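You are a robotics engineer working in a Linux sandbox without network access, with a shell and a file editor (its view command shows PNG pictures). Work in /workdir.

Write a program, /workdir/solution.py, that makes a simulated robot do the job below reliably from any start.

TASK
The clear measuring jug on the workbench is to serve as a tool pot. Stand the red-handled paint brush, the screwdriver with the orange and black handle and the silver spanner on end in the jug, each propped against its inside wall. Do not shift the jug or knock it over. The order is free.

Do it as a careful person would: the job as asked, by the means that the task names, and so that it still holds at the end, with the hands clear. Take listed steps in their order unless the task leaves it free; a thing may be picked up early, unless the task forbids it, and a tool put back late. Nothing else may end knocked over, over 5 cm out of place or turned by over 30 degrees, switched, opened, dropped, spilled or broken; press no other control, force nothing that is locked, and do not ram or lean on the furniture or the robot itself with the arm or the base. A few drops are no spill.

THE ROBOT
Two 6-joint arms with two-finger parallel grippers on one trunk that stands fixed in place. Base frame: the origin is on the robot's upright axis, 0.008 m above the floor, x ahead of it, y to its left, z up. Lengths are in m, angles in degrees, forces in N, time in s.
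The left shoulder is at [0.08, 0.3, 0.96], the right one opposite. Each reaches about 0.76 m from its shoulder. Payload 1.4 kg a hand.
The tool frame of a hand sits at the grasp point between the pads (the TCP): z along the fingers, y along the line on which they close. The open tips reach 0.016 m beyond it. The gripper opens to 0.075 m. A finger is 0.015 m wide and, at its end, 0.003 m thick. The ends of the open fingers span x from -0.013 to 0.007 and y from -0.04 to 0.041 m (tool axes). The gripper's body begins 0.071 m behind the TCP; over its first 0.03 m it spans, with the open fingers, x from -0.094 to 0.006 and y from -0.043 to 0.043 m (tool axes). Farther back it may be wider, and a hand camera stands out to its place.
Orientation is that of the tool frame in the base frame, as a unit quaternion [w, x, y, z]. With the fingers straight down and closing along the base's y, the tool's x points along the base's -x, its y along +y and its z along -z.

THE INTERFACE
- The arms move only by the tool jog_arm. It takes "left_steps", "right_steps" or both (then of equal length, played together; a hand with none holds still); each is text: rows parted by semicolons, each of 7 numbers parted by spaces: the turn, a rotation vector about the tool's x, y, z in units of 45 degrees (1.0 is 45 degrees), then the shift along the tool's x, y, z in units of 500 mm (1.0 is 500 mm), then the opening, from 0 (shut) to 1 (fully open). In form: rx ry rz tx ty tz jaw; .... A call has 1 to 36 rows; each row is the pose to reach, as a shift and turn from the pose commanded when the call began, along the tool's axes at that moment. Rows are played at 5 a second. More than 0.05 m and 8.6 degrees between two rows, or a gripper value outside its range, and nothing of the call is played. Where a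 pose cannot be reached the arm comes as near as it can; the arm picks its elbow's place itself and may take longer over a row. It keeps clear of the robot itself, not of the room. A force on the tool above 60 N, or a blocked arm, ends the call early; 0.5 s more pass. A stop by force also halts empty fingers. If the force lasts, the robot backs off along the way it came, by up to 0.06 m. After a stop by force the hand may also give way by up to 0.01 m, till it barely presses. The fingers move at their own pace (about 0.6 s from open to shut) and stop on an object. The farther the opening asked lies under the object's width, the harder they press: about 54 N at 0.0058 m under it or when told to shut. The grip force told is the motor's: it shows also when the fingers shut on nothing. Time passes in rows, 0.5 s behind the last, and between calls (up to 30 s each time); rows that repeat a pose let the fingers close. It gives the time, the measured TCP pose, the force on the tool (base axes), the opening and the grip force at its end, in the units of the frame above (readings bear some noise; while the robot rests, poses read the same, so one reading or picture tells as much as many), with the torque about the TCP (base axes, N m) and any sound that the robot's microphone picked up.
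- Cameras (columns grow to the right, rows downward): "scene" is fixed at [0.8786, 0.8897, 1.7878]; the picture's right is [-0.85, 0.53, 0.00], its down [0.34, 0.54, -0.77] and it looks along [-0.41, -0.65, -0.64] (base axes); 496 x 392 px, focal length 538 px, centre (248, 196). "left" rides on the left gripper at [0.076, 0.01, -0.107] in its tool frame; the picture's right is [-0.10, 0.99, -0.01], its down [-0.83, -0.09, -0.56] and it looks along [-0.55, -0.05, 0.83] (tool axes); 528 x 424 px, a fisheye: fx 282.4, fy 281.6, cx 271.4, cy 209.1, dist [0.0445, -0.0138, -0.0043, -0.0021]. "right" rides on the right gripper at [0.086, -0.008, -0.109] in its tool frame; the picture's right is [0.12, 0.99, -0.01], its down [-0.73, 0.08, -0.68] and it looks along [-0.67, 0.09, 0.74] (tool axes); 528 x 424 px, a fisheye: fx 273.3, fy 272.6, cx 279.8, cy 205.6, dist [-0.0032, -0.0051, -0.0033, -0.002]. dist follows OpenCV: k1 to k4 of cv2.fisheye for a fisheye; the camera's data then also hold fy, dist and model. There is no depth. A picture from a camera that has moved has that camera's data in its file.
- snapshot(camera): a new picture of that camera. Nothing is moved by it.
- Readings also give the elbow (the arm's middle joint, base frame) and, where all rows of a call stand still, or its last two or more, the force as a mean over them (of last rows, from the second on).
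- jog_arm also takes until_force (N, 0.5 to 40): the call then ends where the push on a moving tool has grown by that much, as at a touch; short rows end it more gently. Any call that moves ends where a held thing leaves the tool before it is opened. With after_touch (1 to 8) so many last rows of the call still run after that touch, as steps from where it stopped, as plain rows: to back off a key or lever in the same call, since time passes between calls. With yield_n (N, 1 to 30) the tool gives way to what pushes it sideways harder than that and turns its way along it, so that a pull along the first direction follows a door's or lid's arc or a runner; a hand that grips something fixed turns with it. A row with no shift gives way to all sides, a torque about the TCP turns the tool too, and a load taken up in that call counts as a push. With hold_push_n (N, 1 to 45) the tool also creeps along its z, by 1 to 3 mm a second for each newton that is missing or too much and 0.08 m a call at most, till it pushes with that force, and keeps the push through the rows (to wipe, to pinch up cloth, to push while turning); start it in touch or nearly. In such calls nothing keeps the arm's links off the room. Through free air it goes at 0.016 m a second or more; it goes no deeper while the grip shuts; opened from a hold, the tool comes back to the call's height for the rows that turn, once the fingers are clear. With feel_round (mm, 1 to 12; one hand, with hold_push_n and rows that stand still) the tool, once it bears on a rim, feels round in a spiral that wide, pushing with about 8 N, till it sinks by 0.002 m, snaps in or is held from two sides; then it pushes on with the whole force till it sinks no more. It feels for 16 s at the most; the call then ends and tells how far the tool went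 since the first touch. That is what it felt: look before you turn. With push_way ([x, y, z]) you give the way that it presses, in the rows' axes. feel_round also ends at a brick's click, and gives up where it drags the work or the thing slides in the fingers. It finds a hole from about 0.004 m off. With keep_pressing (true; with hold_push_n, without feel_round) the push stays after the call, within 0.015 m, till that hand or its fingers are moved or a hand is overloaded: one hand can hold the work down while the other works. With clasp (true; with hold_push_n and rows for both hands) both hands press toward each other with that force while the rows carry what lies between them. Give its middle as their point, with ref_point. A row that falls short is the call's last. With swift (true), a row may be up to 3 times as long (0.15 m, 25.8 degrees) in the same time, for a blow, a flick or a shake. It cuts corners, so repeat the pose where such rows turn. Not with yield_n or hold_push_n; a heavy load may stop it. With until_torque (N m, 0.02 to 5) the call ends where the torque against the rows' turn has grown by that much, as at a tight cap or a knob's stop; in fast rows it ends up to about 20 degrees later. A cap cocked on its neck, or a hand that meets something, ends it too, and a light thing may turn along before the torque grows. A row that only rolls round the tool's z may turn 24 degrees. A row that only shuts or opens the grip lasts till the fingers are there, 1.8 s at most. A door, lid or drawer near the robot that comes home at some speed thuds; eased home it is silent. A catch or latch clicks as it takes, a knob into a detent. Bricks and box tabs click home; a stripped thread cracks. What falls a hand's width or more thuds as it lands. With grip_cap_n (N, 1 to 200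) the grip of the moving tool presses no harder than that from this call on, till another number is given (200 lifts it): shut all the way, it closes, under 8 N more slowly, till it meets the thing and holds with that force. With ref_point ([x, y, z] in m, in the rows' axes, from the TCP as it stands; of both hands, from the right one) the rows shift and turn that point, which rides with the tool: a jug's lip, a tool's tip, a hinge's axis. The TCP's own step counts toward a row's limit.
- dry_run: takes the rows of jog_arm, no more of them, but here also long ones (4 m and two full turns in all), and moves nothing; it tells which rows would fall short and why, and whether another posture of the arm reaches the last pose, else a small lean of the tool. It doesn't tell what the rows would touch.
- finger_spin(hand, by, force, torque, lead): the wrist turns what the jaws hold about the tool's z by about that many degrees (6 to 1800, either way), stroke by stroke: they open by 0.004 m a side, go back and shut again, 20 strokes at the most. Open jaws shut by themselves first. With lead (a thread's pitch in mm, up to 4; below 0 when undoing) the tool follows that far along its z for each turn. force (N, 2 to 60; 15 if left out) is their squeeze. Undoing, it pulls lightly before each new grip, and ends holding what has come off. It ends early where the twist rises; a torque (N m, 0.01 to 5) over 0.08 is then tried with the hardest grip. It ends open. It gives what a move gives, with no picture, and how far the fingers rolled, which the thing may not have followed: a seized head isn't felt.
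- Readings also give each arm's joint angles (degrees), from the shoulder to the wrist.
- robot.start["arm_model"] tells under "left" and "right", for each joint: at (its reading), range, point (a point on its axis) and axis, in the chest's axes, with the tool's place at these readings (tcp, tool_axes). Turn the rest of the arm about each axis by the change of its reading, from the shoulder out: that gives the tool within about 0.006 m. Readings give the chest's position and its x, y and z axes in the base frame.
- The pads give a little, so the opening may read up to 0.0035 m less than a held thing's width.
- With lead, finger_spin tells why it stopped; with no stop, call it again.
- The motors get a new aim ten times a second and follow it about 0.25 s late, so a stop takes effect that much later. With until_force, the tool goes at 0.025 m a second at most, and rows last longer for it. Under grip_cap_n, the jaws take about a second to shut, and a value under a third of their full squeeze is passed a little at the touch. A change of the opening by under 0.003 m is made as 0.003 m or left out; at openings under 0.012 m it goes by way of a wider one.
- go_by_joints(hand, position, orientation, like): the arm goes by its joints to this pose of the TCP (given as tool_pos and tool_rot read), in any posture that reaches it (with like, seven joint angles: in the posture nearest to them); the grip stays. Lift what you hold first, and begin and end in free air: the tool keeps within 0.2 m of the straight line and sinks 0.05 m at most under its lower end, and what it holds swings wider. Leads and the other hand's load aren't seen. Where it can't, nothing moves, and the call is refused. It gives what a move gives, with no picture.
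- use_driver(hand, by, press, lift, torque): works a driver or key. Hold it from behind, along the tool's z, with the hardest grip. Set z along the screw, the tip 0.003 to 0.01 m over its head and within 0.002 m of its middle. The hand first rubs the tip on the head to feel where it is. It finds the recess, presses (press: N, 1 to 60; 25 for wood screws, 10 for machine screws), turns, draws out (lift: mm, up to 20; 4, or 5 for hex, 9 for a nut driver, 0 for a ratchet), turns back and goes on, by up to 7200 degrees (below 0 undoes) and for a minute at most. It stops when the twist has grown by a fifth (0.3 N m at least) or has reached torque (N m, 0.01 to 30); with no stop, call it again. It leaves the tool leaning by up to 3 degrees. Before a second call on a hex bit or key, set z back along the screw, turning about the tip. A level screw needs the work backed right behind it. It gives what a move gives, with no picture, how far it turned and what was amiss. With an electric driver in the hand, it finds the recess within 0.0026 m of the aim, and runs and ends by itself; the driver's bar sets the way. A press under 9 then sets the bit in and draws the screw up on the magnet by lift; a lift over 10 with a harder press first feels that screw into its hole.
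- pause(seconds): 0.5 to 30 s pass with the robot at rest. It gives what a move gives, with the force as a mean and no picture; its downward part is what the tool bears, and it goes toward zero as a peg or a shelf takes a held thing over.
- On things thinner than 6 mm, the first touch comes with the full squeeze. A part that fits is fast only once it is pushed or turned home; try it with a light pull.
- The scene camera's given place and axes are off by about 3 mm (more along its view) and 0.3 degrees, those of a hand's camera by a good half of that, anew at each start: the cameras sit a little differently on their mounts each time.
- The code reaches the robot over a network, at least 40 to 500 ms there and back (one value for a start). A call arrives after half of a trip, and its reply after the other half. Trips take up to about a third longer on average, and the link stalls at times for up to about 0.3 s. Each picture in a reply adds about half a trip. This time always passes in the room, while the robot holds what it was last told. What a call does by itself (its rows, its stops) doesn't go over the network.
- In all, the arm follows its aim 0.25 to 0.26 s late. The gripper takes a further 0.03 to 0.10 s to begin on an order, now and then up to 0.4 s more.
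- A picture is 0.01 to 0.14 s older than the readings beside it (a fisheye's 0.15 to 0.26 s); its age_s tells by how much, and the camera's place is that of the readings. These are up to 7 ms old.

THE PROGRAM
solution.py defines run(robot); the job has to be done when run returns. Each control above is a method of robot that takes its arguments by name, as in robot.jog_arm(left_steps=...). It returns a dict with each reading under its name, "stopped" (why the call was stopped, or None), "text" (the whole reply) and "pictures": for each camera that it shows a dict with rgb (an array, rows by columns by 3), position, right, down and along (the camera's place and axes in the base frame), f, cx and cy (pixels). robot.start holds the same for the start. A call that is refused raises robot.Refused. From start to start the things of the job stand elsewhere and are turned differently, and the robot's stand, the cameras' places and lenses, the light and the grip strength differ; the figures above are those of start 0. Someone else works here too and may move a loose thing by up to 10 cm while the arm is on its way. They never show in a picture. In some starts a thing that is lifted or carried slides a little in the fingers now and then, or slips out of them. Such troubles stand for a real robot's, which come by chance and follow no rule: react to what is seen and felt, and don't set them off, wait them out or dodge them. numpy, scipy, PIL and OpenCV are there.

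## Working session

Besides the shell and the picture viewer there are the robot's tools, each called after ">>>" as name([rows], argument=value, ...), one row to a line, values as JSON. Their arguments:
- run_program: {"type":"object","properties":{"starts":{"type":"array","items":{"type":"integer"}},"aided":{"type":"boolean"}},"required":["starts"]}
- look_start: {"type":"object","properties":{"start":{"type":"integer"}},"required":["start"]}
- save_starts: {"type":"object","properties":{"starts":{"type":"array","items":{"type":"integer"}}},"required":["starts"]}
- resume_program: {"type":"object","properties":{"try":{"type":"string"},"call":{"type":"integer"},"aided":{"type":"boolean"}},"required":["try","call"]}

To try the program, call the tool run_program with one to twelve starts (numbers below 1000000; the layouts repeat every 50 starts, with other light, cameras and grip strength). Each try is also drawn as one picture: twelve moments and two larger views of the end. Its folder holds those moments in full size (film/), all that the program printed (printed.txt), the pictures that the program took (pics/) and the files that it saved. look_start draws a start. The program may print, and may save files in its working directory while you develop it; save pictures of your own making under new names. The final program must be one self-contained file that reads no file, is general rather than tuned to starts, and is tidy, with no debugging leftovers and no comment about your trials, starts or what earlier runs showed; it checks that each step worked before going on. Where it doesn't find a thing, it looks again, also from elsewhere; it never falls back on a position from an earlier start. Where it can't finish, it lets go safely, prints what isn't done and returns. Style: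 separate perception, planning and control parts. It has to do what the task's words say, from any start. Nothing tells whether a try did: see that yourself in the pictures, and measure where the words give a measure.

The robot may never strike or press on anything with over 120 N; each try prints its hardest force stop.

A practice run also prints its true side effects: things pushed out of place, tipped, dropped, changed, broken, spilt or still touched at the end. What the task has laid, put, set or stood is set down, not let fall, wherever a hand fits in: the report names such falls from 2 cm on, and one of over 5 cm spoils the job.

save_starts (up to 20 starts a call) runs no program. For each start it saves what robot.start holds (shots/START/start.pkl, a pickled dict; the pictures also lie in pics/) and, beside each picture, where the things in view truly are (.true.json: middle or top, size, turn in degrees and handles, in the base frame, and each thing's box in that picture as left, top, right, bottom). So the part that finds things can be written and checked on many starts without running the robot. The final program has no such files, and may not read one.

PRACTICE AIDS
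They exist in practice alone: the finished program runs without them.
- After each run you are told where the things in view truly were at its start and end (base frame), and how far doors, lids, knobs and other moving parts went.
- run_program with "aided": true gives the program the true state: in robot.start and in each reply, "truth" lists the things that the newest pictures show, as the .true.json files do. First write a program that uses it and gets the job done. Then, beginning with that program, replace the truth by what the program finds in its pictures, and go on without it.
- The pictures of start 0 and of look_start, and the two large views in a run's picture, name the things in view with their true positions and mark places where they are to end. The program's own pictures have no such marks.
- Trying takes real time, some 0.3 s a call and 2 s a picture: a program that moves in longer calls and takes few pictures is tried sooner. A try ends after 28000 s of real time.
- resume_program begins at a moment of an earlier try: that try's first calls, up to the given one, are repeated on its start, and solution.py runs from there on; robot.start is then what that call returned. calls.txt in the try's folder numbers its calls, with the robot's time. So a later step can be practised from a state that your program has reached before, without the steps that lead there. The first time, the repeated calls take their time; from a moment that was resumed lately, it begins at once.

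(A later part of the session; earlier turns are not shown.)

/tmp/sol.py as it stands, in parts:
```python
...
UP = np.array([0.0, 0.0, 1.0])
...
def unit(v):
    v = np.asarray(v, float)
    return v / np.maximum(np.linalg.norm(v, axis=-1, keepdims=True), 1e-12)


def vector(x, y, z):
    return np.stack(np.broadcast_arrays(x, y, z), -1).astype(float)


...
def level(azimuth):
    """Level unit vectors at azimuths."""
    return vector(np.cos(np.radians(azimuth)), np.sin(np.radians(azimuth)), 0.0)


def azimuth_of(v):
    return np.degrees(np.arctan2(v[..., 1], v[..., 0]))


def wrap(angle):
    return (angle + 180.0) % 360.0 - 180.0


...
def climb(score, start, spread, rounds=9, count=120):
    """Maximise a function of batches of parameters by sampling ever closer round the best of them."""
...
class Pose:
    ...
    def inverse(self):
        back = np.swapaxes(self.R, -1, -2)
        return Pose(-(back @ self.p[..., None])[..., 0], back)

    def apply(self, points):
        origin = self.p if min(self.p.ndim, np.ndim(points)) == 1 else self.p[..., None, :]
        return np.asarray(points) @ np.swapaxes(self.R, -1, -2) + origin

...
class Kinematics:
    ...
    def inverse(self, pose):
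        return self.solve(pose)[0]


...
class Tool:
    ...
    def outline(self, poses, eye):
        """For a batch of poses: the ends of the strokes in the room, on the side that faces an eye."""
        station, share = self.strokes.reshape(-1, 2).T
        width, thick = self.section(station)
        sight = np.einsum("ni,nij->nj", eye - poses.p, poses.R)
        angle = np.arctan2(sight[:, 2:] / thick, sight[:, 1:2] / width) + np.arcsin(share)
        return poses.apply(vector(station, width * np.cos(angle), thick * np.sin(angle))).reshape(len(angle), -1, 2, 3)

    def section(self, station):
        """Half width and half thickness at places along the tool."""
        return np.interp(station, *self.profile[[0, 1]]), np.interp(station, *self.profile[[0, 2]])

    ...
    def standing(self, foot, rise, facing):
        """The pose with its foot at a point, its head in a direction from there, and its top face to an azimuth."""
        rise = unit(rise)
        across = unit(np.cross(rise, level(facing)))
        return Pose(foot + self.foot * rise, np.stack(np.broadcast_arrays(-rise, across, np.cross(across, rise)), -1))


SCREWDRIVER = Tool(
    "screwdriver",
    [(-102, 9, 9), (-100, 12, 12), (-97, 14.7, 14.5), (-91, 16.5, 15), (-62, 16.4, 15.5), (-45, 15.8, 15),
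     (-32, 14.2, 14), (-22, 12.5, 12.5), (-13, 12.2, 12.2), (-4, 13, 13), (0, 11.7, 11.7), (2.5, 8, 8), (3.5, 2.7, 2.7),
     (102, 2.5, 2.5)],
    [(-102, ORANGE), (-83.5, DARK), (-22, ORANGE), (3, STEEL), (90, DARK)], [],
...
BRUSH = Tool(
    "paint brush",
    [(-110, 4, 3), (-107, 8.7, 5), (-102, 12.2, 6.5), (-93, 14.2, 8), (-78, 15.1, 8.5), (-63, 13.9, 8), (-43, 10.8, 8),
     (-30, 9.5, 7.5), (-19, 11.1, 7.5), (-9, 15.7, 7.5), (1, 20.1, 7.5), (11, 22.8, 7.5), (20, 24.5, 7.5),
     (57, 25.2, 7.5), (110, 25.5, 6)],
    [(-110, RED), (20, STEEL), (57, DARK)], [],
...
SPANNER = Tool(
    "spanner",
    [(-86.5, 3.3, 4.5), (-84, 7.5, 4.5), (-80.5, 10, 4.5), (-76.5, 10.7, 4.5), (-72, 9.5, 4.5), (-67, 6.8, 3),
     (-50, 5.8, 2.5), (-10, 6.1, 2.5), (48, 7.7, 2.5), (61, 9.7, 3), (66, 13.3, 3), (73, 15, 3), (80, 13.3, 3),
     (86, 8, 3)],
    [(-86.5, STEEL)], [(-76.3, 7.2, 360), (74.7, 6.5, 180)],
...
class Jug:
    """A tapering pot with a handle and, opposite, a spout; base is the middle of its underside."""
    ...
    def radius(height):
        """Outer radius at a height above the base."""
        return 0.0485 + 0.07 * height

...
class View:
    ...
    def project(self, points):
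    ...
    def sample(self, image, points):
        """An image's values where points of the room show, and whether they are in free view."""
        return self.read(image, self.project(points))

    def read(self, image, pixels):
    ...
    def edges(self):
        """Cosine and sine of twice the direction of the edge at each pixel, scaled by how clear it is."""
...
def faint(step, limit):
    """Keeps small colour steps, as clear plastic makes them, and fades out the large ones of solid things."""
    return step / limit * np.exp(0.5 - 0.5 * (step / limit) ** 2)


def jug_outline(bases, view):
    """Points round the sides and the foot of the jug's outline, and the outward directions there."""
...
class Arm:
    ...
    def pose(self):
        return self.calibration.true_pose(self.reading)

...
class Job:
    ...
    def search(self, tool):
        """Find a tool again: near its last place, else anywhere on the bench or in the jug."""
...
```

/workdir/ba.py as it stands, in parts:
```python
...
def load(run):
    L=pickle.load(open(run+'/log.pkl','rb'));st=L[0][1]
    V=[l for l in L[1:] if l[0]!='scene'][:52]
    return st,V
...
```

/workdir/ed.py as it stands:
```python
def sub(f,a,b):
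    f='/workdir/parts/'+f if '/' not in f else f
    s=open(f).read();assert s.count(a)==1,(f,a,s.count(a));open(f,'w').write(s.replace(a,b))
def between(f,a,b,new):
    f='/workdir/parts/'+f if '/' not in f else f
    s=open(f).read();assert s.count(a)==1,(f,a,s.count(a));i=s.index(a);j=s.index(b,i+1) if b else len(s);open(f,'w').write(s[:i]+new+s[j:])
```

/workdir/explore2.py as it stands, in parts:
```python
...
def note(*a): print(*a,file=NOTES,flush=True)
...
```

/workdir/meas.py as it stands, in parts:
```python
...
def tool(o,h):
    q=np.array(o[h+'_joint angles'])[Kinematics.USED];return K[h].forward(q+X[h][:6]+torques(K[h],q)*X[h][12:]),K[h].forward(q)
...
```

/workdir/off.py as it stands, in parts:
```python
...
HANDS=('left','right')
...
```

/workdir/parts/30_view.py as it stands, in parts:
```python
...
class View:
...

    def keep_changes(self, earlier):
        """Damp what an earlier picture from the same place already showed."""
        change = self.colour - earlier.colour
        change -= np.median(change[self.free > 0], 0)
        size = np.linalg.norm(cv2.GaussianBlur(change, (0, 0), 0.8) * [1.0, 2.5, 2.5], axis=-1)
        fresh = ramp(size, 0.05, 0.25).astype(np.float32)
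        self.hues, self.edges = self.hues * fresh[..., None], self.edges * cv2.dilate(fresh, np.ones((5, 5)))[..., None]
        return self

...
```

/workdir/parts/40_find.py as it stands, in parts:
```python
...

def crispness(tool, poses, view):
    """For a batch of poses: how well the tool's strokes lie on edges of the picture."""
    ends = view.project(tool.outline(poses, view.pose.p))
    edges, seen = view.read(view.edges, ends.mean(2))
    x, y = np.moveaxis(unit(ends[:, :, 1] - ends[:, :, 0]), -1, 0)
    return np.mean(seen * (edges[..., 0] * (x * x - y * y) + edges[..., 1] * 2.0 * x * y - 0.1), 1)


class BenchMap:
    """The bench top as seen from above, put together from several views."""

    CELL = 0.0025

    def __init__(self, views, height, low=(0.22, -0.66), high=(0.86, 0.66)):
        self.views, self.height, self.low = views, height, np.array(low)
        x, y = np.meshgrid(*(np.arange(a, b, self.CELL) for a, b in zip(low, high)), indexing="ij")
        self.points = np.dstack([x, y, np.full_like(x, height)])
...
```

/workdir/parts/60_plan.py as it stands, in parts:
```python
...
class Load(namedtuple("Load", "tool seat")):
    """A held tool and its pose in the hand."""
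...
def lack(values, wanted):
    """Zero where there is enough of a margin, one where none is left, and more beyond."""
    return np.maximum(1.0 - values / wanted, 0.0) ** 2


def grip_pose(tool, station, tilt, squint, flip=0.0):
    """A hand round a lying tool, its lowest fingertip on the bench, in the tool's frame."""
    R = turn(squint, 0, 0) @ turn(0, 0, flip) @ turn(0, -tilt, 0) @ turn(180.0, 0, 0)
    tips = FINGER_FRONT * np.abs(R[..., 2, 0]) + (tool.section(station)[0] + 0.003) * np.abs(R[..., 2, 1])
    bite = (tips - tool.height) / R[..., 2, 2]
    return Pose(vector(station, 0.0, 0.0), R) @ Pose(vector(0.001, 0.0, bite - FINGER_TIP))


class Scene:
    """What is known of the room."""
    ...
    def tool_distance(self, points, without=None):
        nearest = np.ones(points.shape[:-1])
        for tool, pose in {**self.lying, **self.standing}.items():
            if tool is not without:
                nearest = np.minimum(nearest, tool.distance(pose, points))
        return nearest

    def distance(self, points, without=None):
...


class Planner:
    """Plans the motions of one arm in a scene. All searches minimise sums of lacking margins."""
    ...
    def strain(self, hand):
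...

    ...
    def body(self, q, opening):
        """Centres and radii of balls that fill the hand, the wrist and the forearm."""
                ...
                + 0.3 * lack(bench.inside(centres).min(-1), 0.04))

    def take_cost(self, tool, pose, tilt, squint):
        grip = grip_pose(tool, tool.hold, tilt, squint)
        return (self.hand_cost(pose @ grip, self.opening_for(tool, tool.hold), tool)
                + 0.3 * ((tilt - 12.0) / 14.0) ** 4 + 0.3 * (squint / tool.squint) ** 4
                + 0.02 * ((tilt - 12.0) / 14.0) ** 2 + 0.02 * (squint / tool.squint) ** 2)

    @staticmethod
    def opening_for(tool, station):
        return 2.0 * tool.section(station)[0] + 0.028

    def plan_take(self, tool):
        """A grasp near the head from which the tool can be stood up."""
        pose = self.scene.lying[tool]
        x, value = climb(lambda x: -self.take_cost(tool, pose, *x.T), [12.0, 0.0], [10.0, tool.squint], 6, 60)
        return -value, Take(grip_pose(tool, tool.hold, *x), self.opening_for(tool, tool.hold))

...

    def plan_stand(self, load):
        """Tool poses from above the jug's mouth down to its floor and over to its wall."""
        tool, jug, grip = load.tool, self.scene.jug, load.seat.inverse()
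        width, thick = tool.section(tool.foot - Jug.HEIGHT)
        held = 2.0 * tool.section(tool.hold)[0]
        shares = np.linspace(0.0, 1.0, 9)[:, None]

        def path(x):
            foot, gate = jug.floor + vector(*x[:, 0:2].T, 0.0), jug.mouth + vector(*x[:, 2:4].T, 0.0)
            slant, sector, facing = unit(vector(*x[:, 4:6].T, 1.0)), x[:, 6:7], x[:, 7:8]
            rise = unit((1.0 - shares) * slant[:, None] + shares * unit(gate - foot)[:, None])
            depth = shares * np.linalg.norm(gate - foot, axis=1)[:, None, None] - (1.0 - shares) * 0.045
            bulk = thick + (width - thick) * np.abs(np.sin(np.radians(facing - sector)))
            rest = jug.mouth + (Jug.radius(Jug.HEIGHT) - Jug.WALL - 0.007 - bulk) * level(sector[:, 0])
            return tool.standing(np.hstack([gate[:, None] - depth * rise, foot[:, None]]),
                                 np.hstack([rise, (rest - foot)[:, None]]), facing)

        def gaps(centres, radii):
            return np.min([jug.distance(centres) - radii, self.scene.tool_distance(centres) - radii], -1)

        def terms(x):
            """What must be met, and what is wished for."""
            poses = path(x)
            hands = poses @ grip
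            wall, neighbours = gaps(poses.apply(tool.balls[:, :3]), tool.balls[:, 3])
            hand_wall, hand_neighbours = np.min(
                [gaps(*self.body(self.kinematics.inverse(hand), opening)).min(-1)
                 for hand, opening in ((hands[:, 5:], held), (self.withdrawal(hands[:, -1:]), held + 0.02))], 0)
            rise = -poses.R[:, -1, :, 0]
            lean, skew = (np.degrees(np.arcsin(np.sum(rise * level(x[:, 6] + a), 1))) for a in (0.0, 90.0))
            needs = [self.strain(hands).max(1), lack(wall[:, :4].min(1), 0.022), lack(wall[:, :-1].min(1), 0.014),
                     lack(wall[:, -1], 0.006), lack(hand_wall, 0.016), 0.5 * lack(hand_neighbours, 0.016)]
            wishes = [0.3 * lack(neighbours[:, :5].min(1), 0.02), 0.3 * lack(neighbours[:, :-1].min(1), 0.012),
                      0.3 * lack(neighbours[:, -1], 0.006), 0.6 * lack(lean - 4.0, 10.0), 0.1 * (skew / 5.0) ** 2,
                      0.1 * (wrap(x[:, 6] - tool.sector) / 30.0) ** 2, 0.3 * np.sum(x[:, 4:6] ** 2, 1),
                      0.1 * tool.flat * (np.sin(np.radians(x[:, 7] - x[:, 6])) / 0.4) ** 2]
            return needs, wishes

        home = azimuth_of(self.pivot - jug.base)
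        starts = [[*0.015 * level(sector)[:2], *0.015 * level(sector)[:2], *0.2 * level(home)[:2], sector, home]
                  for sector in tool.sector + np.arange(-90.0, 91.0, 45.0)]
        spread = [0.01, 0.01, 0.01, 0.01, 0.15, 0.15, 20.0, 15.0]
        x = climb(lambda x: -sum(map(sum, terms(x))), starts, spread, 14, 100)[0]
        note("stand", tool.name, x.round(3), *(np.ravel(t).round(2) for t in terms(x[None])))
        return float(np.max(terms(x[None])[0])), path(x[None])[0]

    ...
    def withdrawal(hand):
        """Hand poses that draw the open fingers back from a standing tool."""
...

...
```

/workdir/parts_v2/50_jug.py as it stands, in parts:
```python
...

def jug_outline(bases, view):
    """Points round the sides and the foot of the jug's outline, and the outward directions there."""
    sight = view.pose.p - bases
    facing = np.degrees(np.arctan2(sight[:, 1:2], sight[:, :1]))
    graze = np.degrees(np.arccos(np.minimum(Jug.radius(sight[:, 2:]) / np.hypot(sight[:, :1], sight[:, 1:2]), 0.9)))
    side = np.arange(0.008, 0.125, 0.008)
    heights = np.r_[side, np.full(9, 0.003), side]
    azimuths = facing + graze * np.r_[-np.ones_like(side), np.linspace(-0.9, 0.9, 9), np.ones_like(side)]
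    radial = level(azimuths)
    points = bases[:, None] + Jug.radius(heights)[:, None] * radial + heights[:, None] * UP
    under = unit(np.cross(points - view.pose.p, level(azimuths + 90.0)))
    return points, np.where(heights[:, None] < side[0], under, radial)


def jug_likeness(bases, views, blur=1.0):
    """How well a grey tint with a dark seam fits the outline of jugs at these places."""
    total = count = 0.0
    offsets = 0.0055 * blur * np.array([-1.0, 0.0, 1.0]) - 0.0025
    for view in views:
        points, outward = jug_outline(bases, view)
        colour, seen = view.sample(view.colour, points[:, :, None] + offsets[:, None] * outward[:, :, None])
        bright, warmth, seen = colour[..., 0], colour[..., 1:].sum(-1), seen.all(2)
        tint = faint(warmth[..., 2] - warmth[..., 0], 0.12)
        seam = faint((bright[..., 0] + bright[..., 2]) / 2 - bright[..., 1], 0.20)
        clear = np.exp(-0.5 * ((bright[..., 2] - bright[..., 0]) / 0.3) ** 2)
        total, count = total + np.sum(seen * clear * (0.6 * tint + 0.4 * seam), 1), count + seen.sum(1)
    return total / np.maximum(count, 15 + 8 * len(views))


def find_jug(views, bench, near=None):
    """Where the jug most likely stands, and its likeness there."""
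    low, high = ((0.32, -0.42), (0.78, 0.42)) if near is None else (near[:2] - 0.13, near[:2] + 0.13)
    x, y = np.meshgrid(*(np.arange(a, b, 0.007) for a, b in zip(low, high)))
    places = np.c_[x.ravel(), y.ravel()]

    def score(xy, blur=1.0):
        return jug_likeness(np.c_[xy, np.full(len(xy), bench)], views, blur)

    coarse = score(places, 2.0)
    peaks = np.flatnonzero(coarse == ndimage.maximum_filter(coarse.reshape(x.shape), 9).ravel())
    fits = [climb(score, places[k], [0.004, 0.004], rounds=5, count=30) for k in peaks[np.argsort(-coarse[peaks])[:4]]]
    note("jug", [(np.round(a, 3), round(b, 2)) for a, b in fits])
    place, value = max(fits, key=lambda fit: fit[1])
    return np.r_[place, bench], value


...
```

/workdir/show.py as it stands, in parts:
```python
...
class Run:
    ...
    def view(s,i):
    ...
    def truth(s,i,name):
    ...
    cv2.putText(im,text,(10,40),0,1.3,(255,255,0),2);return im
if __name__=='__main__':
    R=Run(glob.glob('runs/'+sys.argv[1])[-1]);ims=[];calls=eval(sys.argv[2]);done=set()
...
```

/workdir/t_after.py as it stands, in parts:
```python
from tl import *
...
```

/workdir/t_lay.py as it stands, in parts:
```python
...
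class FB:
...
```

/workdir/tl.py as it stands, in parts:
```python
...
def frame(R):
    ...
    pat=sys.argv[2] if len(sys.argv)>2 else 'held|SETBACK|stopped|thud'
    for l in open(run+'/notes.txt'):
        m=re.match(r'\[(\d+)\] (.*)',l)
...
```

View /workdir/pics/a.png

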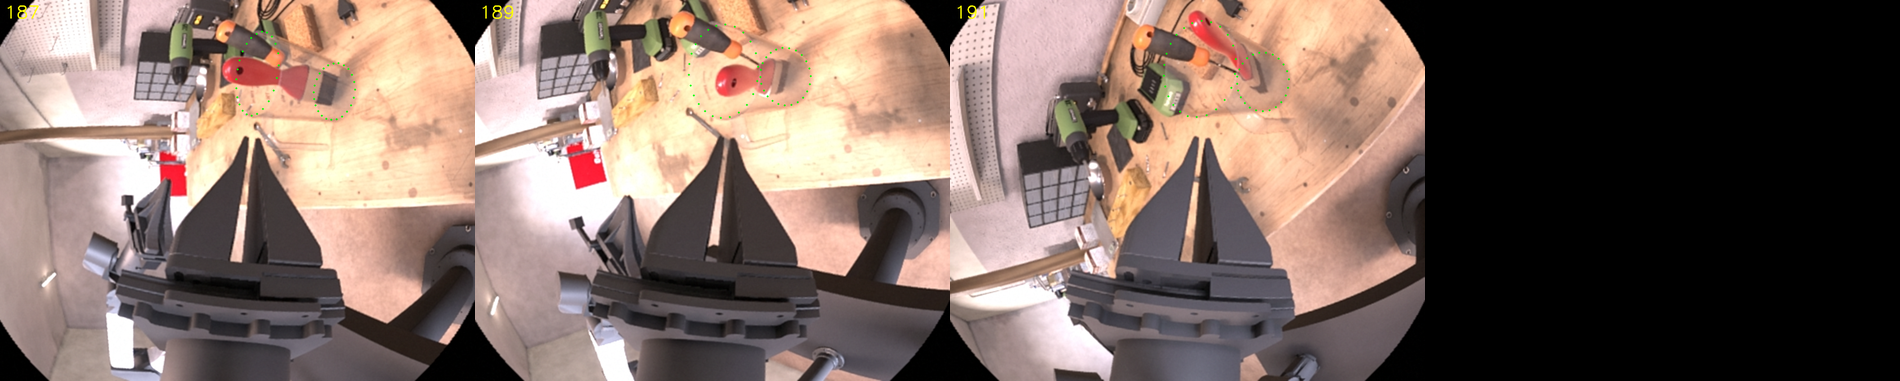

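```bash
cd /workdir && cat > t_jug2.py <<'EOF'
from show import *
import re
def jug_strokes(bases,view):
    sight=view.pose.p-bases
    facing=np.degrees(np.arctan2(sight[:,1:2],sight[:,:1]))
    graze=np.degrees(np.arccos(np.minimum(Jug.radius(sight[:,2:])/np.hypot(sight[:,:1],sight[:,1:2]),.9)))
    side=np.arange(.008,.14,.008);out=[]
    for h,a in ((side,-np.ones_like(side)),(side,np.ones_like(side)),(np.full(14,.003),np.linspace(-.9,.9,14)),(np.full(25,.145),np.linspace(-2.25,2.25,25))):
        P=bases[:,None]+(Jug.radius(h)[:,None]-DR)*level(facing+graze*a)+h[:,None]*UP;out.append(np.stack([P[:,:-1],P[:,1:]],2))
    return np.concatenate(out,1)
def edge(bases,view):
    ends=view.project(jug_strokes(bases,view));edges,seen=view.read(view.edges,ends.mean(2));x,y=np.moveaxis(unit(ends[:,:,1]-ends[:,:,0]),-1,0)
    return np.mean(seen*(edges[...,0]*(x*x-y*y)+edges[...,1]*2*x*y-.1),1)
def parts(bases,view):
    offsets=.0055*np.array([-1.,0,1])-.0025;points,outward=jug_outline(bases,view)
    colour,seen=view.sample(view.colour,points[:,:,None]+offsets[:,None]*outward[:,:,None]);seen=seen.all(2)
    b,w,y=colour[...,0],colour[...,1:].sum(-1),colour[...,2]
    clear=seen*np.exp(-.5*((b[...,2]-b[...,0])/.3)**2)
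    return [np.sum(clear*t,1)/np.maximum(seen.sum(1),23) for t in (faint(w[...,2]-w[...,0],.12),faint(y[...,2]-y[...,0],.06),faint((b[...,0]+b[...,2])/2-b[...,1],.2),faint(b[...,2]-b[...,0],.12))]+[edge(bases,view)]
DR=0.0
if __name__=='__main__':
  D=[]
  for run in sorted(glob.glob('runs/009_*')+glob.glob('runs/011_*')):
    if run.endswith('009_start10'): continue
    R=Run(run);calls=[int(m) for m in re.findall(r'\[(\d+)\] jug moved',open(run+'/notes.txt').read())]
    for side in HANDS:
        cs=[c for c in calls if R.L[c][1]['camera']==side]
        if not cs: continue
        v=R.view(cs[0] if side=='right' else cs[-1])
        x,y=np.meshgrid(*[np.arange(-.12,.121,.003)]*2);B=R.jug.base+vector(x.ravel(),y.ravel(),0);r=np.hypot(x,y).ravel()
        P=np.array(parts(B,v));rgb=v.sample(v.rgb.astype(np.float32),jug_outline(R.jug.base[None],v)[0][0]*[1,1,0]+R.z*UP+[-.05,0,0])[0]
        D.append((run[5:]+side[0],P,r,np.median(rgb,0)))
  pickle.dump(D,open('/tmp/jug.pkl','wb'))
  for n,P,r,rgb in D:
    print(n,rgb.round(),' '.join('%.2f/%.2f'%(s[r<.011].max(),s[r>.02].max()) for s in [*P,np.dot([.6,0,.4,0,0],P),np.dot([.2,.25,.35,0,.6],P)]))
EOF
python t_jug2.py
```

```text
009_start0l [183. 141. 122.] 0.66/0.62 0.48/0.51 0.70/0.35 0.67/0.64 0.24/0.20 0.61/0.41 0.52/0.32
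009_start0r [222. 165. 138.] 0.56/0.60 0.49/0.59 0.47/0.31 0.67/0.52 0.24/0.11 0.49/0.39 0.50/0.29
009_start1l [167. 129. 107.] 0.84/0.59 0.85/0.63 0.66/0.44 0.54/0.50 0.44/0.18 0.77/0.41 0.83/0.33
009_start1r [162. 122. 102.] 0.70/0.56 0.69/0.51 0.72/0.36 0.66/0.47 0.30/0.16 0.71/0.40 0.72/0.38
009_start2l [119. 107.  86.] 0.79/0.55 0.72/0.58 0.73/0.41 0.55/0.53 0.39/0.20 0.76/0.41 0.83/0.36
009_start2r [128. 103.  88.] 0.70/0.55 0.62/0.47 0.60/0.39 0.60/0.60 0.20/0.14 0.66/0.49 0.60/0.32
009_start5l [155. 126. 107.] 0.75/0.55 0.65/0.50 0.69/0.39 0.58/0.65 0.28/0.16 0.73/0.42 0.70/0.39
009_start5r [157. 133. 104.] 0.75/0.61 0.74/0.58 0.63/0.42 0.59/0.65 0.26/0.17 0.70/0.48 0.70/0.42
009_start6l [223. 184. 143.] 0.80/0.59 0.79/0.49 0.70/0.41 0.68/0.57 0.49/0.21 0.75/0.39 0.83/0.33
009_start6r [180. 147. 105.] 0.53/0.49 0.61/0.51 0.62/0.32 0.44/0.49 0.27/0.14 0.55/0.40 0.58/0.29
009_start7l [174. 156. 108.] 0.65/0.48 0.62/0.50 0.64/0.37 0.57/0.63 0.31/0.23 0.60/0.34 0.61/0.33
009_start7r [163. 134. 108.] 0.43/0.38 0.48/0.41 0.44/0.37 0.39/0.52 0.25/0.16 0.39/0.33 0.47/0.29
009_start8l [219. 174. 142.] 0.73/0.48 0.60/0.42 0.68/0.39 0.70/0.58 0.46/0.20 0.71/0.39 0.76/0.36
009_start8r [208. 164. 140.] 0.87/0.65 0.83/0.72 0.69/0.45 0.60/0.59 0.24/0.16 0.80/0.51 0.76/0.42
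011_start10l [138. 105.  80.] 0.75/0.60 0.70/0.66 0.53/0.37 0.63/0.60 0.26/0.24 0.65/0.39 0.63/0.30
011_start10r [188. 148. 123.] 0.64/0.43 0.65/0.48 0.61/0.33 0.54/0.52 0.34/0.13 0.63/0.31 0.66/0.29
011_start13l [209. 174. 141.] 0.66/0.54 0.59/0.55 0.59/0.33 0.69/0.63 0.31/0.28 0.63/0.40 0.61/0.33
011_start13r [191. 147. 124.] 0.92/0.67 0.90/0.72 0.72/0.34 0.58/0.51 0.31/0.16 0.84/0.47 0.76/0.40
011_start21l [198. 148. 120.] 0.81/0.67 0.80/0.69 0.56/0.40 0.58/0.60 0.32/0.18 0.71/0.44 0.71/0.36
011_start21r [183. 141. 109.] 0.75/0.64 0.68/0.61 0.69/0.44 0.69/0.62 0.28/0.13 0.71/0.48 0.69/0.37
011_start3l [195. 141. 112.] 0.84/0.64 0.72/0.59 0.56/0.40 0.67/0.57 0.26/0.17 0.73/0.48 0.68/0.36
011_start3r [176. 140. 106.] 0.66/0.52 0.66/0.55 0.54/0.40 0.57/0.55 0.36/0.14 0.61/0.36 0.68/0.37
011_start35l [196. 166. 119.] 0.70/0.56 0.67/0.55 0.61/0.42 0.55/0.54 0.32/0.12 0.65/0.40 0.64/0.31
011_start35r [253. 235. 191.] 0.48/0.63 0.61/0.50 0.67/0.41 0.65/0.63 0.36/0.18 0.43/0.40 0.55/0.30
011_start39l [150. 130.  90.] 0.60/0.65 0.59/0.60 0.49/0.34 0.59/0.63 0.26/0.27 0.54/0.40 0.50/0.29
011_start39r [194. 148. 118.] 0.61/0.53 0.53/0.46 0.70/0.36 0.57/0.54 0.27/0.16 0.65/0.35 0.59/0.30
```

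```bash
cd /workdir && python - <<'EOF'
import pickle,numpy as np
D=pickle.load(open('/tmp/jug.pkl','rb'));rng=np.random.default_rng(0);res=[]
for w in [np.array(w) for w in ([.2,.25,.35,0,.6],[0,.35,.35,0,.6],[0,.3,.3,.15,.6],[0,.3,.3,.15,.8],[.15,.15,.3,.15,.6],[0,.25,.25,.25,.5])]+list(rng.dirichlet(np.ones(5),500)*1.4):
    t=np.array([[(w@P)[r<.011].max(),(w@P)[r>.02].max()] for n,P,r,_ in D]);res.append((t[:,0].min()/t[:,1].max(),(t[:,0]/t[:,1]).min(),(t[:,0]/t[:,1]).mean(),t[:,0].min(),t[:,1].max(),*w))
np.set_printoptions(precision=2,suppress=True);print(np.array(res[:6]));print(np.array(sorted(res,key=lambda r:-r[1]-r[0])[:5]))
EOF
```

```text
[[1.12 1.6  1.94 0.47 0.42 0.2  0.25 0.35 0.   0.6 ]
 [1.11 1.52 1.99 0.44 0.39 0.   0.35 0.35 0.   0.6 ]
 [1.09 1.52 2.02 0.44 0.4  0.   0.3  0.3  0.15 0.6 ]
 [1.14 1.57 2.12 0.49 0.43 0.   0.3  0.3  0.15 0.8 ]
 [1.08 1.59 2.06 0.44 0.4  0.15 0.15 0.3  0.15 0.6 ]
 [1.02 1.47 1.96 0.4  0.4  0.   0.25 0.25 0.25 0.5 ]]
[[1.28 1.69 2.25 0.44 0.35 0.18 0.03 0.36 0.01 0.82]
 [1.26 1.66 2.29 0.43 0.34 0.07 0.08 0.33 0.08 0.84]
 [1.29 1.55 2.29 0.42 0.33 0.13 0.08 0.24 0.03 0.91]
 [1.18 1.64 2.2  0.45 0.38 0.16 0.04 0.37 0.11 0.72]
 [1.14 1.67 2.12 0.45 0.39 0.27 0.04 0.33 0.07 0.69]]
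```

```bash
cd /workdir && python - <<'EOF'
from ed import *
between('50_jug.py','def jug_outline(','def find_jug','''def jug_outline(bases, view):
    """Lines of points on jugs' outlines: the two sides, the foot and the rim."""
    sight = view.pose.p - bases
    graze = np.degrees(np.arccos(np.minimum(Jug.radius(sight[:, 2]) / np.hypot(sight[:, 0], sight[:, 1]), 0.9)))
    along, ones = np.linspace(-1.0, 1.0, 16), np.ones(16)
    heights = np.array([0.07 + 0.062 * along, 0.07 - 0.062 * along, 0.003 * ones, Jug.HEIGHT * ones])[..., None]
    azimuths = azimuth_of(sight)[:, None, None] + graze[:, None, None] * [ones, -ones, 0.9 * along, 2.0 * along]
    return bases[:, None, None] + Jug.radius(heights) * level(azimuths) + heights * UP


def jug_likeness(bases, views, blur=1.0):
    """How well a grey tint with a dark seam and crisp edges fits the outline of jugs at these places."""
    total = count = 0.0
    offsets = 0.0055 * blur * np.array([[-1.0], [0.0], [1.0]]) - 0.0025
    for view in views:
        lines = jug_outline(bases, view)
        outward = unit(np.cross(lines - view.pose.p, np.gradient(lines, axis=2)))
        colour, seen = view.sample(view.colour, lines[:, :3, :, None] + offsets * outward[:, :3, :, None])
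        bright, warmth, seen = colour[..., 0], colour[..., 1:] @ [0.6, 1.4], seen.all(-1)
        tint = faint(warmth[..., 2] - warmth[..., 0], 0.12)
        seam = faint((bright[..., 0] + bright[..., 2]) / 2 - bright[..., 1], 0.20)
        clear = np.exp(-0.5 * ((bright[..., 2] - bright[..., 0]) / 0.3) ** 2)
        edges = view.crispness(np.stack([lines[:, :, :-1], lines[:, :, 1:]], 3)).mean(1)
        total = total + np.mean(seen * clear * (0.25 * tint + 0.35 * seam), (1, 2)) + 0.8 / blur ** 2 * edges
        count = count + seen.mean((1, 2))
    return total / np.maximum(count, 0.4 + 0.2 * len(views))


''')
sub('50_jug.py','''    fits = [climb(score, places[k], [0.004, 0.004], rounds=5, count=30) for k in peaks[np.argsort(-coarse[peaks])[:4]]]
''','''    starts = [*places[peaks[np.argsort(-coarse[peaks])[:4]]]] + ([] if near is None else [near[:2]])
    fits = [climb(score, start, [0.005, 0.005], rounds=6, count=40) for start in starts]
''')
between('40_find.py','def crispness(tool','class BenchMap','''def crispness(tool, poses, view):
    return view.crispness(tool.outline(poses, view.pose.p))


''')
sub('30_view.py','    def keep_changes(','''    def crispness(self, strokes):
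        """How well sets of strokes, each given by its two ends in the room, lie on edges of the picture."""
        ends = self.project(strokes)
        edges, seen = self.read(self.edges, ends.mean(-2))
        x, y = np.moveaxis(unit(ends[..., 1, :] - ends[..., 0, :]), -1, 0)
        return np.mean(seen * (edges[..., 0] * (x * x - y * y) + edges[..., 1] * 2.0 * x * y - 0.1), -1)

    def keep_changes(''')
EOF
cat > t_jug3.py <<'EOF'
from tl import *
for run in sorted(glob.glob('runs/009_start[0278]')+glob.glob('runs/011_*')):
    R=Run(run);F,T=frame(R);j=T['measuring jug'];ax=F.apply(np.array(j['centre'])-.014*level(j['yaw']))[:2];out=[]
    n=[k[0] for k in R.K if k[1]=='cal'][-1];calls=[int(m) for m in re.findall(r'\[(\d+)\] jug moved',open(run+'/notes.txt').read())]
    sets=[([R.view(i) for i in range(n+1) if R.L[i][0]=='snapshot'],None)]+[([R.view(cs[-1 if s=='left' else 0])],R.jug.base) for s in HANDS for cs in [[c for c in calls if R.L[c][1]['camera']==s]] if cs]
    for V,near in sets:
        got=[];sol.note=lambda a,b:got.extend(b);t0=time.time();b,v=find_jug(V,R.z,near)
        out.append('%s %.2f/%.2f %.1fs'%((1000*(b[:2]-ax)).round(),v,max([s for p,s in got if np.linalg.norm(p-b[:2])>.015]),time.time()-t0))
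    print(run[5:],'old',(1000*(R.jug.base[:2]-ax)).round(),' | '.join(out))
    for k in R.K:
        if k[1]=='release' and k[2]=='spanner':
            t=R.truth(k[0],'spanner');d=k[4][:,0];sw=[float(m.split()[3]) for m in re.findall(r'held spanner \[([^\]]*)\]',open(run+'/notes.txt').read())]
            print('     spanner believed yaw %.0f lean %.0f facez %.0f; true yaw %s tilt %s'%(azimuth_of(d),np.degrees(np.arccos(-d[2])),np.degrees(np.arccos(k[4][2,2])),t['yaw'],t['tilt']),sw)
EOF
python t_jug3.py
```

```text
009_start0 old [ 2. -1.] [ 1. -1.] 0.56/0.04 5.0s | [ 3. -1.] 0.57/0.29 0.1s | [4. 1.] 0.48/0.27 0.1s
     spanner believed yaw -51 lean 13 facez 103; true yaw -55.0 tilt 108 [-6.1, -4.5, -11.0, -0.5, 0.7, 4.2]
009_start2 old [-3. -2.] [-3. -4.] 0.55/0.01 5.0s | [-3. -2.] 0.79/0.25 0.1s | [0. 6.] 0.56/0.14 0.1s
     spanner believed yaw -15 lean 9 facez 95; true yaw -37.0 tilt 98 [1.1, 1.6, 2.6, -0.7, 1.9]
009_start7 old [3. 1.] [2. 0.] 0.66/0.10 5.0s | [-4.  7.] 0.63/0.30 0.1s | [ 3. -4.] 0.48/0.19 0.1s
     spanner believed yaw -57 lean 13 facez 103; true yaw -53.0 tilt 97 [-5.0, -1.7, -3.6, 4.1, -8.4]
009_start8 old [0. 3.] [0. 4.] 0.61/0.04 5.0s | [-3.  6.] 0.74/0.19 0.1s | [-1.  4.] 0.65/0.25 0.1s
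     spanner believed yaw -60 lean 10 facez 100; true yaw -65.0 tilt 103 [-3.2, 2.1, -7.2, -5.6, 1.4, 0.6, -0.2]
011_start10 old [ 2. -1.] [ 2. -1.] 0.62/0.04 7.7s | [-2. -1.] 0.60/0.20 0.1s | [ 3. -2.] 0.66/0.22 0.1s
     spanner believed yaw -62 lean 13 facez 102; true yaw -62.0 tilt 105 [-2.9, 0.8, -1.5, 0.6]
011_start13 old [1. 0.] [0. 1.] 0.62/0.00 7.8s | [-2.  2.] 0.61/0.24 0.1s | [ 1. -0.] 0.73/0.26 0.1s
     spanner believed yaw -71 lean 10 facez 100; true yaw -70.0 tilt 105 [1.7, -0.4, 0.9, 1.4]
011_start21 old [ 4. -1.] [ 4. -1.] 0.59/0.01 7.8s | [ 1. -1.] 0.70/0.27 0.1s | [ 4. -2.] 0.61/0.26 0.1s
     spanner believed yaw -50 lean 12 facez 102; true yaw -56.0 tilt 111 [-5.8, 1.8, -1.0, 4.6, 2.4]
011_start3 old [1. 3.] [0. 3.] 0.68/-0.00 7.7s | [-1. -0.] 0.65/0.25 0.1s | [-2.  4.] 0.63/0.31 0.1s
     spanner believed yaw -22 lean 10 facez 100; true yaw -25.0 tilt 100 [-1.3, 0.3, -0.8, 0.4]
011_start35 old [ 2. -0.] [ 1. -0.] 0.58/0.06 7.8s | [-1. -1.] 0.62/0.26 0.1s | [-2. -4.] 0.55/0.22 0.1s
011_start39 old [0. 1.] [-0.  1.] 0.62/0.07 7.7s | [-4.  1.] 0.54/0.17 0.1s | [-4.  1.] 0.60/0.28 0.1s
     spanner believed yaw -56 lean 11 facez 101; true yaw -55.0 tilt 102 [0.2, 0.2, 0.5, -2.0]
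```

```bash
cd /workdir && cat > t_touch.py <<'EOF'
from t_after import *
for run in sorted(glob.glob('runs/'+sys.argv[1]),key=lambda r:int(r.split('start')[1])):
    R=Run(run);txt=open(run+'/notes.txt').read()
    for k in R.K:
        if k[1]=='release':
            h=[float(x) for x in re.search(r'\[%d\] touch \[([^\]]*)\]'%k[0],txt)[1].split()];n=len(h)
            z0=R.truth(k[0],k[2])['foot_top_z'][0];T=[R.truth(i,k[2]) for i in range(k[0]-n-1,k[0]+1)]
            print(run[14:],k[2][:3],'bel',' '.join('%.0f'%x for x in h),'| true',' '.join('%.0f'%(1000*(t['foot_top_z'][0]-z0)) for t in T if t),'| tilt',' '.join('%d'%t['tilt'] for t in T[::2] if t))
EOF
python t_touch.py '011_*'
```

```text
3 scr bel 1 1 1 1 | true 9 0 1 0 0 0 | tilt 84 84 85
3 pai bel 10 10 9 9 | true 1 0 0 0 0 0 | tilt 104 104 105
3 spa bel 10 10 9 8 4 2 -0 -1 -1 | true 8 10 10 9 8 4 2 0 0 0 0 | tilt 98 99 99 99 100 100
10 scr bel 11 7 3 2 2 2 | true 8 10 6 2 1 0 0 0 | tilt 74 75 75 76
10 pai bel 8 7 6 3 3 2 | true 4 5 4 3 0 0 0 0 | tilt 101 102 102 103
10 spa bel 7 6 4 2 -0 -2 -4 -4 -5 | true 13 11 9 8 6 3 1 0 0 0 0 | tilt 104 104 104 104 105 105
13 scr bel 12 7 4 3 3 3 | true 9 9 5 2 0 0 0 0 | tilt 75 76 76 77
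13 pai bel 6 4 3 3 | true 4 2 1 0 0 0 | tilt 101 102 102
13 spa bel 5 2 -2 -3 -3 | true 13 8 5 1 0 0 0 | tilt 105 105 105 105
21 scr bel 2 1 1 1 | true 6 0 0 0 0 0 | tilt 79 80 80
21 pai bel 5 4 4 4 | true 4 1 0 0 0 0 | tilt 99 99 100
21 spa bel 5 2 -2 -3 -4 -4 | true 13 8 5 1 0 0 0 0 | tilt 110 110 110 111
35 scr bel 2 -0 0 0 | true 6 2 0 0 0 0 | tilt 74 74 75
35 pai bel 9 9 10 8 8 5 3 -0 -0 -1 | true 7 8 9 10 8 8 5 3 0 0 0 0 | tilt 101 101 102 102 102 103
39 scr bel 7 3 0 1 1 | true 10 7 2 0 0 0 0 | tilt 74 74 75 75
39 pai bel 9 7 7 7 | true 1 2 1 1 0 0 | tilt 100 101 101
39 spa bel 5 2 -1 -3 -4 -4 | true 13 8 6 2 0 0 0 0 | tilt 101 101 101 102
```

```bash
cd /workdir && python - <<'EOF'
from ed import *
between('60_plan.py','    def plan_stand(self, load):','    @staticmethod\n    def withdrawal','''    def plan_stand(self, load):
        """Nine tool poses from above the jug's mouth down to its floor, and four over to its wall."""
        tool, jug, grip = load.tool, self.scene.jug, load.seat.inverse()
        width, thick = tool.section(tool.foot - Jug.HEIGHT)
        held = 2.0 * tool.section(load.station)[0]
        down, over = np.linspace(0.0, 1.0, 9)[:, None], np.linspace(0.25, 1.0, 4)[:, None]

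        def path(x):
            foot, gate, slant = (vector(x[:, k, None], x[:, k + 1, None], z)
                                 for k, z in ((0, Jug.FLOOR), (2, Jug.HEIGHT), (4, 1.0)))
            sector, facing = x[:, 6:7], x[:, 7:8]
            rise = unit((1.0 - down) * unit(slant) + down * unit(gate - foot))
            depth = down * np.linalg.norm(gate - foot, axis=-1, keepdims=True) - (1.0 - down) * 0.045
            bulk = thick + (width - thick) * np.abs(np.sin(np.radians(facing - sector)))[..., None]
            rest = Jug.HEIGHT * UP + (Jug.radius(Jug.HEIGHT) - Jug.WALL - 0.007 - bulk) * level(sector)
            return tool.standing(jug.base + np.hstack([gate - depth * rise, np.repeat(foot, len(over), 1)]),
                                 np.hstack([rise, gate + over * (rest - gate) - foot]), facing)

        def gaps(centres, radii):
            return np.min([jug.distance(centres) - radii, self.scene.tool_distance(centres) - radii], -1)

        def terms(x):
            """What must be met, and what is wished for."""
            poses = path(x)
            hands = poses @ grip
            wall, neighbours = gaps(poses.apply(tool.balls[:, :3]), tool.balls[:, 3])
            hand_wall, hand_neighbours = np.min(
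                [gaps(*self.body(self.kinematics.inverse(hand), opening)).min(-1)
                 for hand, opening in ((hands[:, 6::2], held), (self.withdrawal(hands[:, -1:]), held + 0.02))], 0)
            rise = -poses.R[:, -1, :, 0]
            lean, skew = (np.degrees(np.arcsin(np.sum(rise * level(x[:, 6] + a), 1))) for a in (0.0, 90.0))
            needs = [self.strain(hands).max(1), lack(wall[:, :4].min(1), 0.022), lack(wall[:, :9].min(1), 0.014),
                     lack(wall.min(1), 0.006), lack(hand_wall, 0.016), lack(neighbours.min(1) + 0.005, 0.007),
                     0.5 * lack(hand_neighbours, 0.016)]
            wishes = [0.3 * lack(neighbours[:, :5].min(1), 0.02), 0.3 * lack(neighbours.min(1), 0.012),
                      0.6 * lack(lean - 4.0, 10.0), 0.1 * (skew / 5.0) ** 2, 0.3 * np.sum(x[:, 4:6] ** 2, 1),
                      0.5 * (1.0 - np.cos(np.radians(x[:, 6] - tool.sector))),
                      0.1 * tool.flat * (np.sin(np.radians(x[:, 7] - x[:, 6])) / 0.4) ** 2]
            return needs, wishes

        def score(x):
            return -sum(map(sum, terms(x)))

        home, x, value = azimuth_of(self.pivot - jug.base), None, -np.inf
        for sector in tool.sector + np.array([0.0, -45.0, 45.0, -90.0, 90.0, -150.0, 150.0]):
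            if value < -0.35:
                side, slant = 0.02 * level(sector)[:2], 0.1 * level(home)[:2]
                starts = [[*side, *side, *slant, sector, home + swing] for swing in range(-40, 41, 20)]
                fit = climb(score, starts, [0.01, 0.01, 0.01, 0.01, 0.12, 0.12, 15.0, 15.0], 16, 100)
                x, value = max((x, value), fit, key=lambda fit: fit[1])
        note("stand", tool.name, x.round(3), *(np.ravel(t).round(2) for t in terms(x[None])))
        return float(np.max(terms(x[None])[0])), path(x[None])[0]

''')
s=open('parts/80_job.py').read()
EOF
cat > t_ins.py <<'EOF'
from t_plan import *
from t_lay import FB,s
from multiprocessing import Pool
def one(a):
    jx,jy,az=a;z=.855;jug=Jug([jx,jy,z],None if az%2 else -45.);sc=Scene(FB(z,.3),jug,{});out=[]
    def put(t,f,g,fa): f=jug.floor+[*f,0];sc.standing[t]=t.standing(f,jug.mouth+[*g,0]-f,fa)
    put(SCREWDRIVER,-.044*level(az)[:2],.038*level(az)[:2],az)
    for t,h in ((BRUSH,'right'),(SPANNER,'left')):
        got=[];sol.note=lambda *a:got.extend(a);t0=time.time()
        c,p=Planner(s.C[h],sc).plan_stand(Load(t,grip_pose(t,t.hold,12,0).inverse()));sc.standing[t]=p[-1];x=got[2]
        out.append('%s f(%d,%d) sec %d face %d lean %d need %.2f#%d wish %.2f %.1fs'%(t.name[:2],*(1000*x[:2]),wrap(x[6]),wrap(x[7]),np.degrees(np.arccos(-p.R[-1,2,0])),c,got[3].argmax(),got[4].sum(),time.time()-t0))
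    return '%s %s'%(a,' | '.join(out))
if __name__=='__main__':
    for l in Pool(2).map(one,[(jx,jy,az) for jx,jy in ((.5,0.),(.64,.04)) for az in (-135,-105,-75,-50,-25,0,25,60)]): print(l)
EOF
OMP_NUM_THREADS=1 python t_ins.py
```

```text
(0.5, 0.0, -135) pa f(-12,1) sec 173 face 156 lean 11 need 0.32#1 wish 0.88 1.9s | sp f(0,30) sec 89 face 88 lean 6 need 0.08#4 wish 0.69 2.5s
(0.5, 0.0, -105) pa f(-12,2) sec -177 face 162 lean 11 need 0.13#1 wish 0.56 1.9s | sp f(18,11) sec 68 face 90 lean 12 need 0.21#4 wish 0.69 2.8s
(0.5, 0.0, -75) pa f(-11,-5) sec -159 face -171 lean 11 need 0.13#1 wish 0.33 1.9s | sp f(9,17) sec 80 face 90 lean 11 need 0.20#4 wish 0.42 2.4s
(0.5, 0.0, -50) pa f(-9,-10) sec -139 face -146 lean 11 need 0.13#1 wish 0.24 2.1s | sp f(4,21) sec 88 face 90 lean 10 need 0.17#4 wish 0.23 2.5s
(0.5, 0.0, -25) pa f(-5,-13) sec -122 face -122 lean 11 need 0.12#1 wish 0.20 0.3s | sp f(-3,20) sec 97 face 95 lean 10 need 0.16#4 wish 0.13 0.3s
(0.5, 0.0, 0) pa f(-1,-15) sec -104 face -99 lean 10 need 0.08#1 wish 0.27 1.9s | sp f(-9,18) sec 119 face 120 lean 10 need 0.16#4 wish 0.08 0.3s
(0.5, 0.0, 25) pa f(1,-18) sec -94 face -89 lean 9 need 0.09#1 wish 0.47 2.0s | sp f(-11,15) sec 129 face 131 lean 11 need 0.18#4 wish 0.07 0.4s
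(0.5, 0.0, 60) pa f(-15,6) sec 179 face 163 lean 10 need 0.07#1 wish 0.60 2.0s | sp f(5,15) sec 114 face 143 lean 13 need 0.32#4 wish 0.65 2.3s
(0.64, 0.04, -135) pa f(-8,6) sec 167 face 156 lean 12 need 0.37#1 wish 0.86 1.9s | sp f(11,13) sec 99 face 134 lean 14 need 0.34#4 wish 0.69 2.2s
(0.64, 0.04, -105) pa f(-13,2) sec -175 face 169 lean 11 need 0.18#1 wish 0.63 1.9s | sp f(19,9) sec 74 face 100 lean 13 need 0.28#4 wish 0.77 2.5s
(0.64, 0.04, -75) pa f(-11,-6) sec -157 face -171 lean 11 need 0.13#1 wish 0.39 1.9s | sp f(9,16) sec 87 face 103 lean 11 need 0.21#4 wish 0.46 2.5s
(0.64, 0.04, -50) pa f(-11,-9) sec -138 face -147 lean 10 need 0.12#1 wish 0.27 2.0s | sp f(5,20) sec 92 face 101 lean 10 need 0.17#4 wish 0.30 2.4s
(0.64, 0.04, -25) pa f(-6,-12) sec -121 face -122 lean 11 need 0.12#1 wish 0.25 1.9s | sp f(-3,21) sec 107 face 110 lean 9 need 0.15#4 wish 0.17 0.4s
(0.64, 0.04, 0) pa f(-3,-16) sec -105 face -102 lean 10 need 0.10#1 wish 0.37 2.3s | sp f(-9,18) sec 119 face 120 lean 10 need 0.16#4 wish 0.09 0.3s
(0.64, 0.04, 25) pa f(-4,-11) sec -140 face -139 lean 12 need 0.20#5 wish 0.46 2.0s | sp f(-7,23) sec 110 face 112 lean 8 need 0.12#4 wish 0.26 2.5s
(0.64, 0.04, 60) pa f(-11,-4) sec -138 face -137 lean 12 need 0.20#5 wish 0.46 2.0s | sp f(-1,21) sec 124 face 142 lean 11 need 0.20#4 wish 0.40 2.4s
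```

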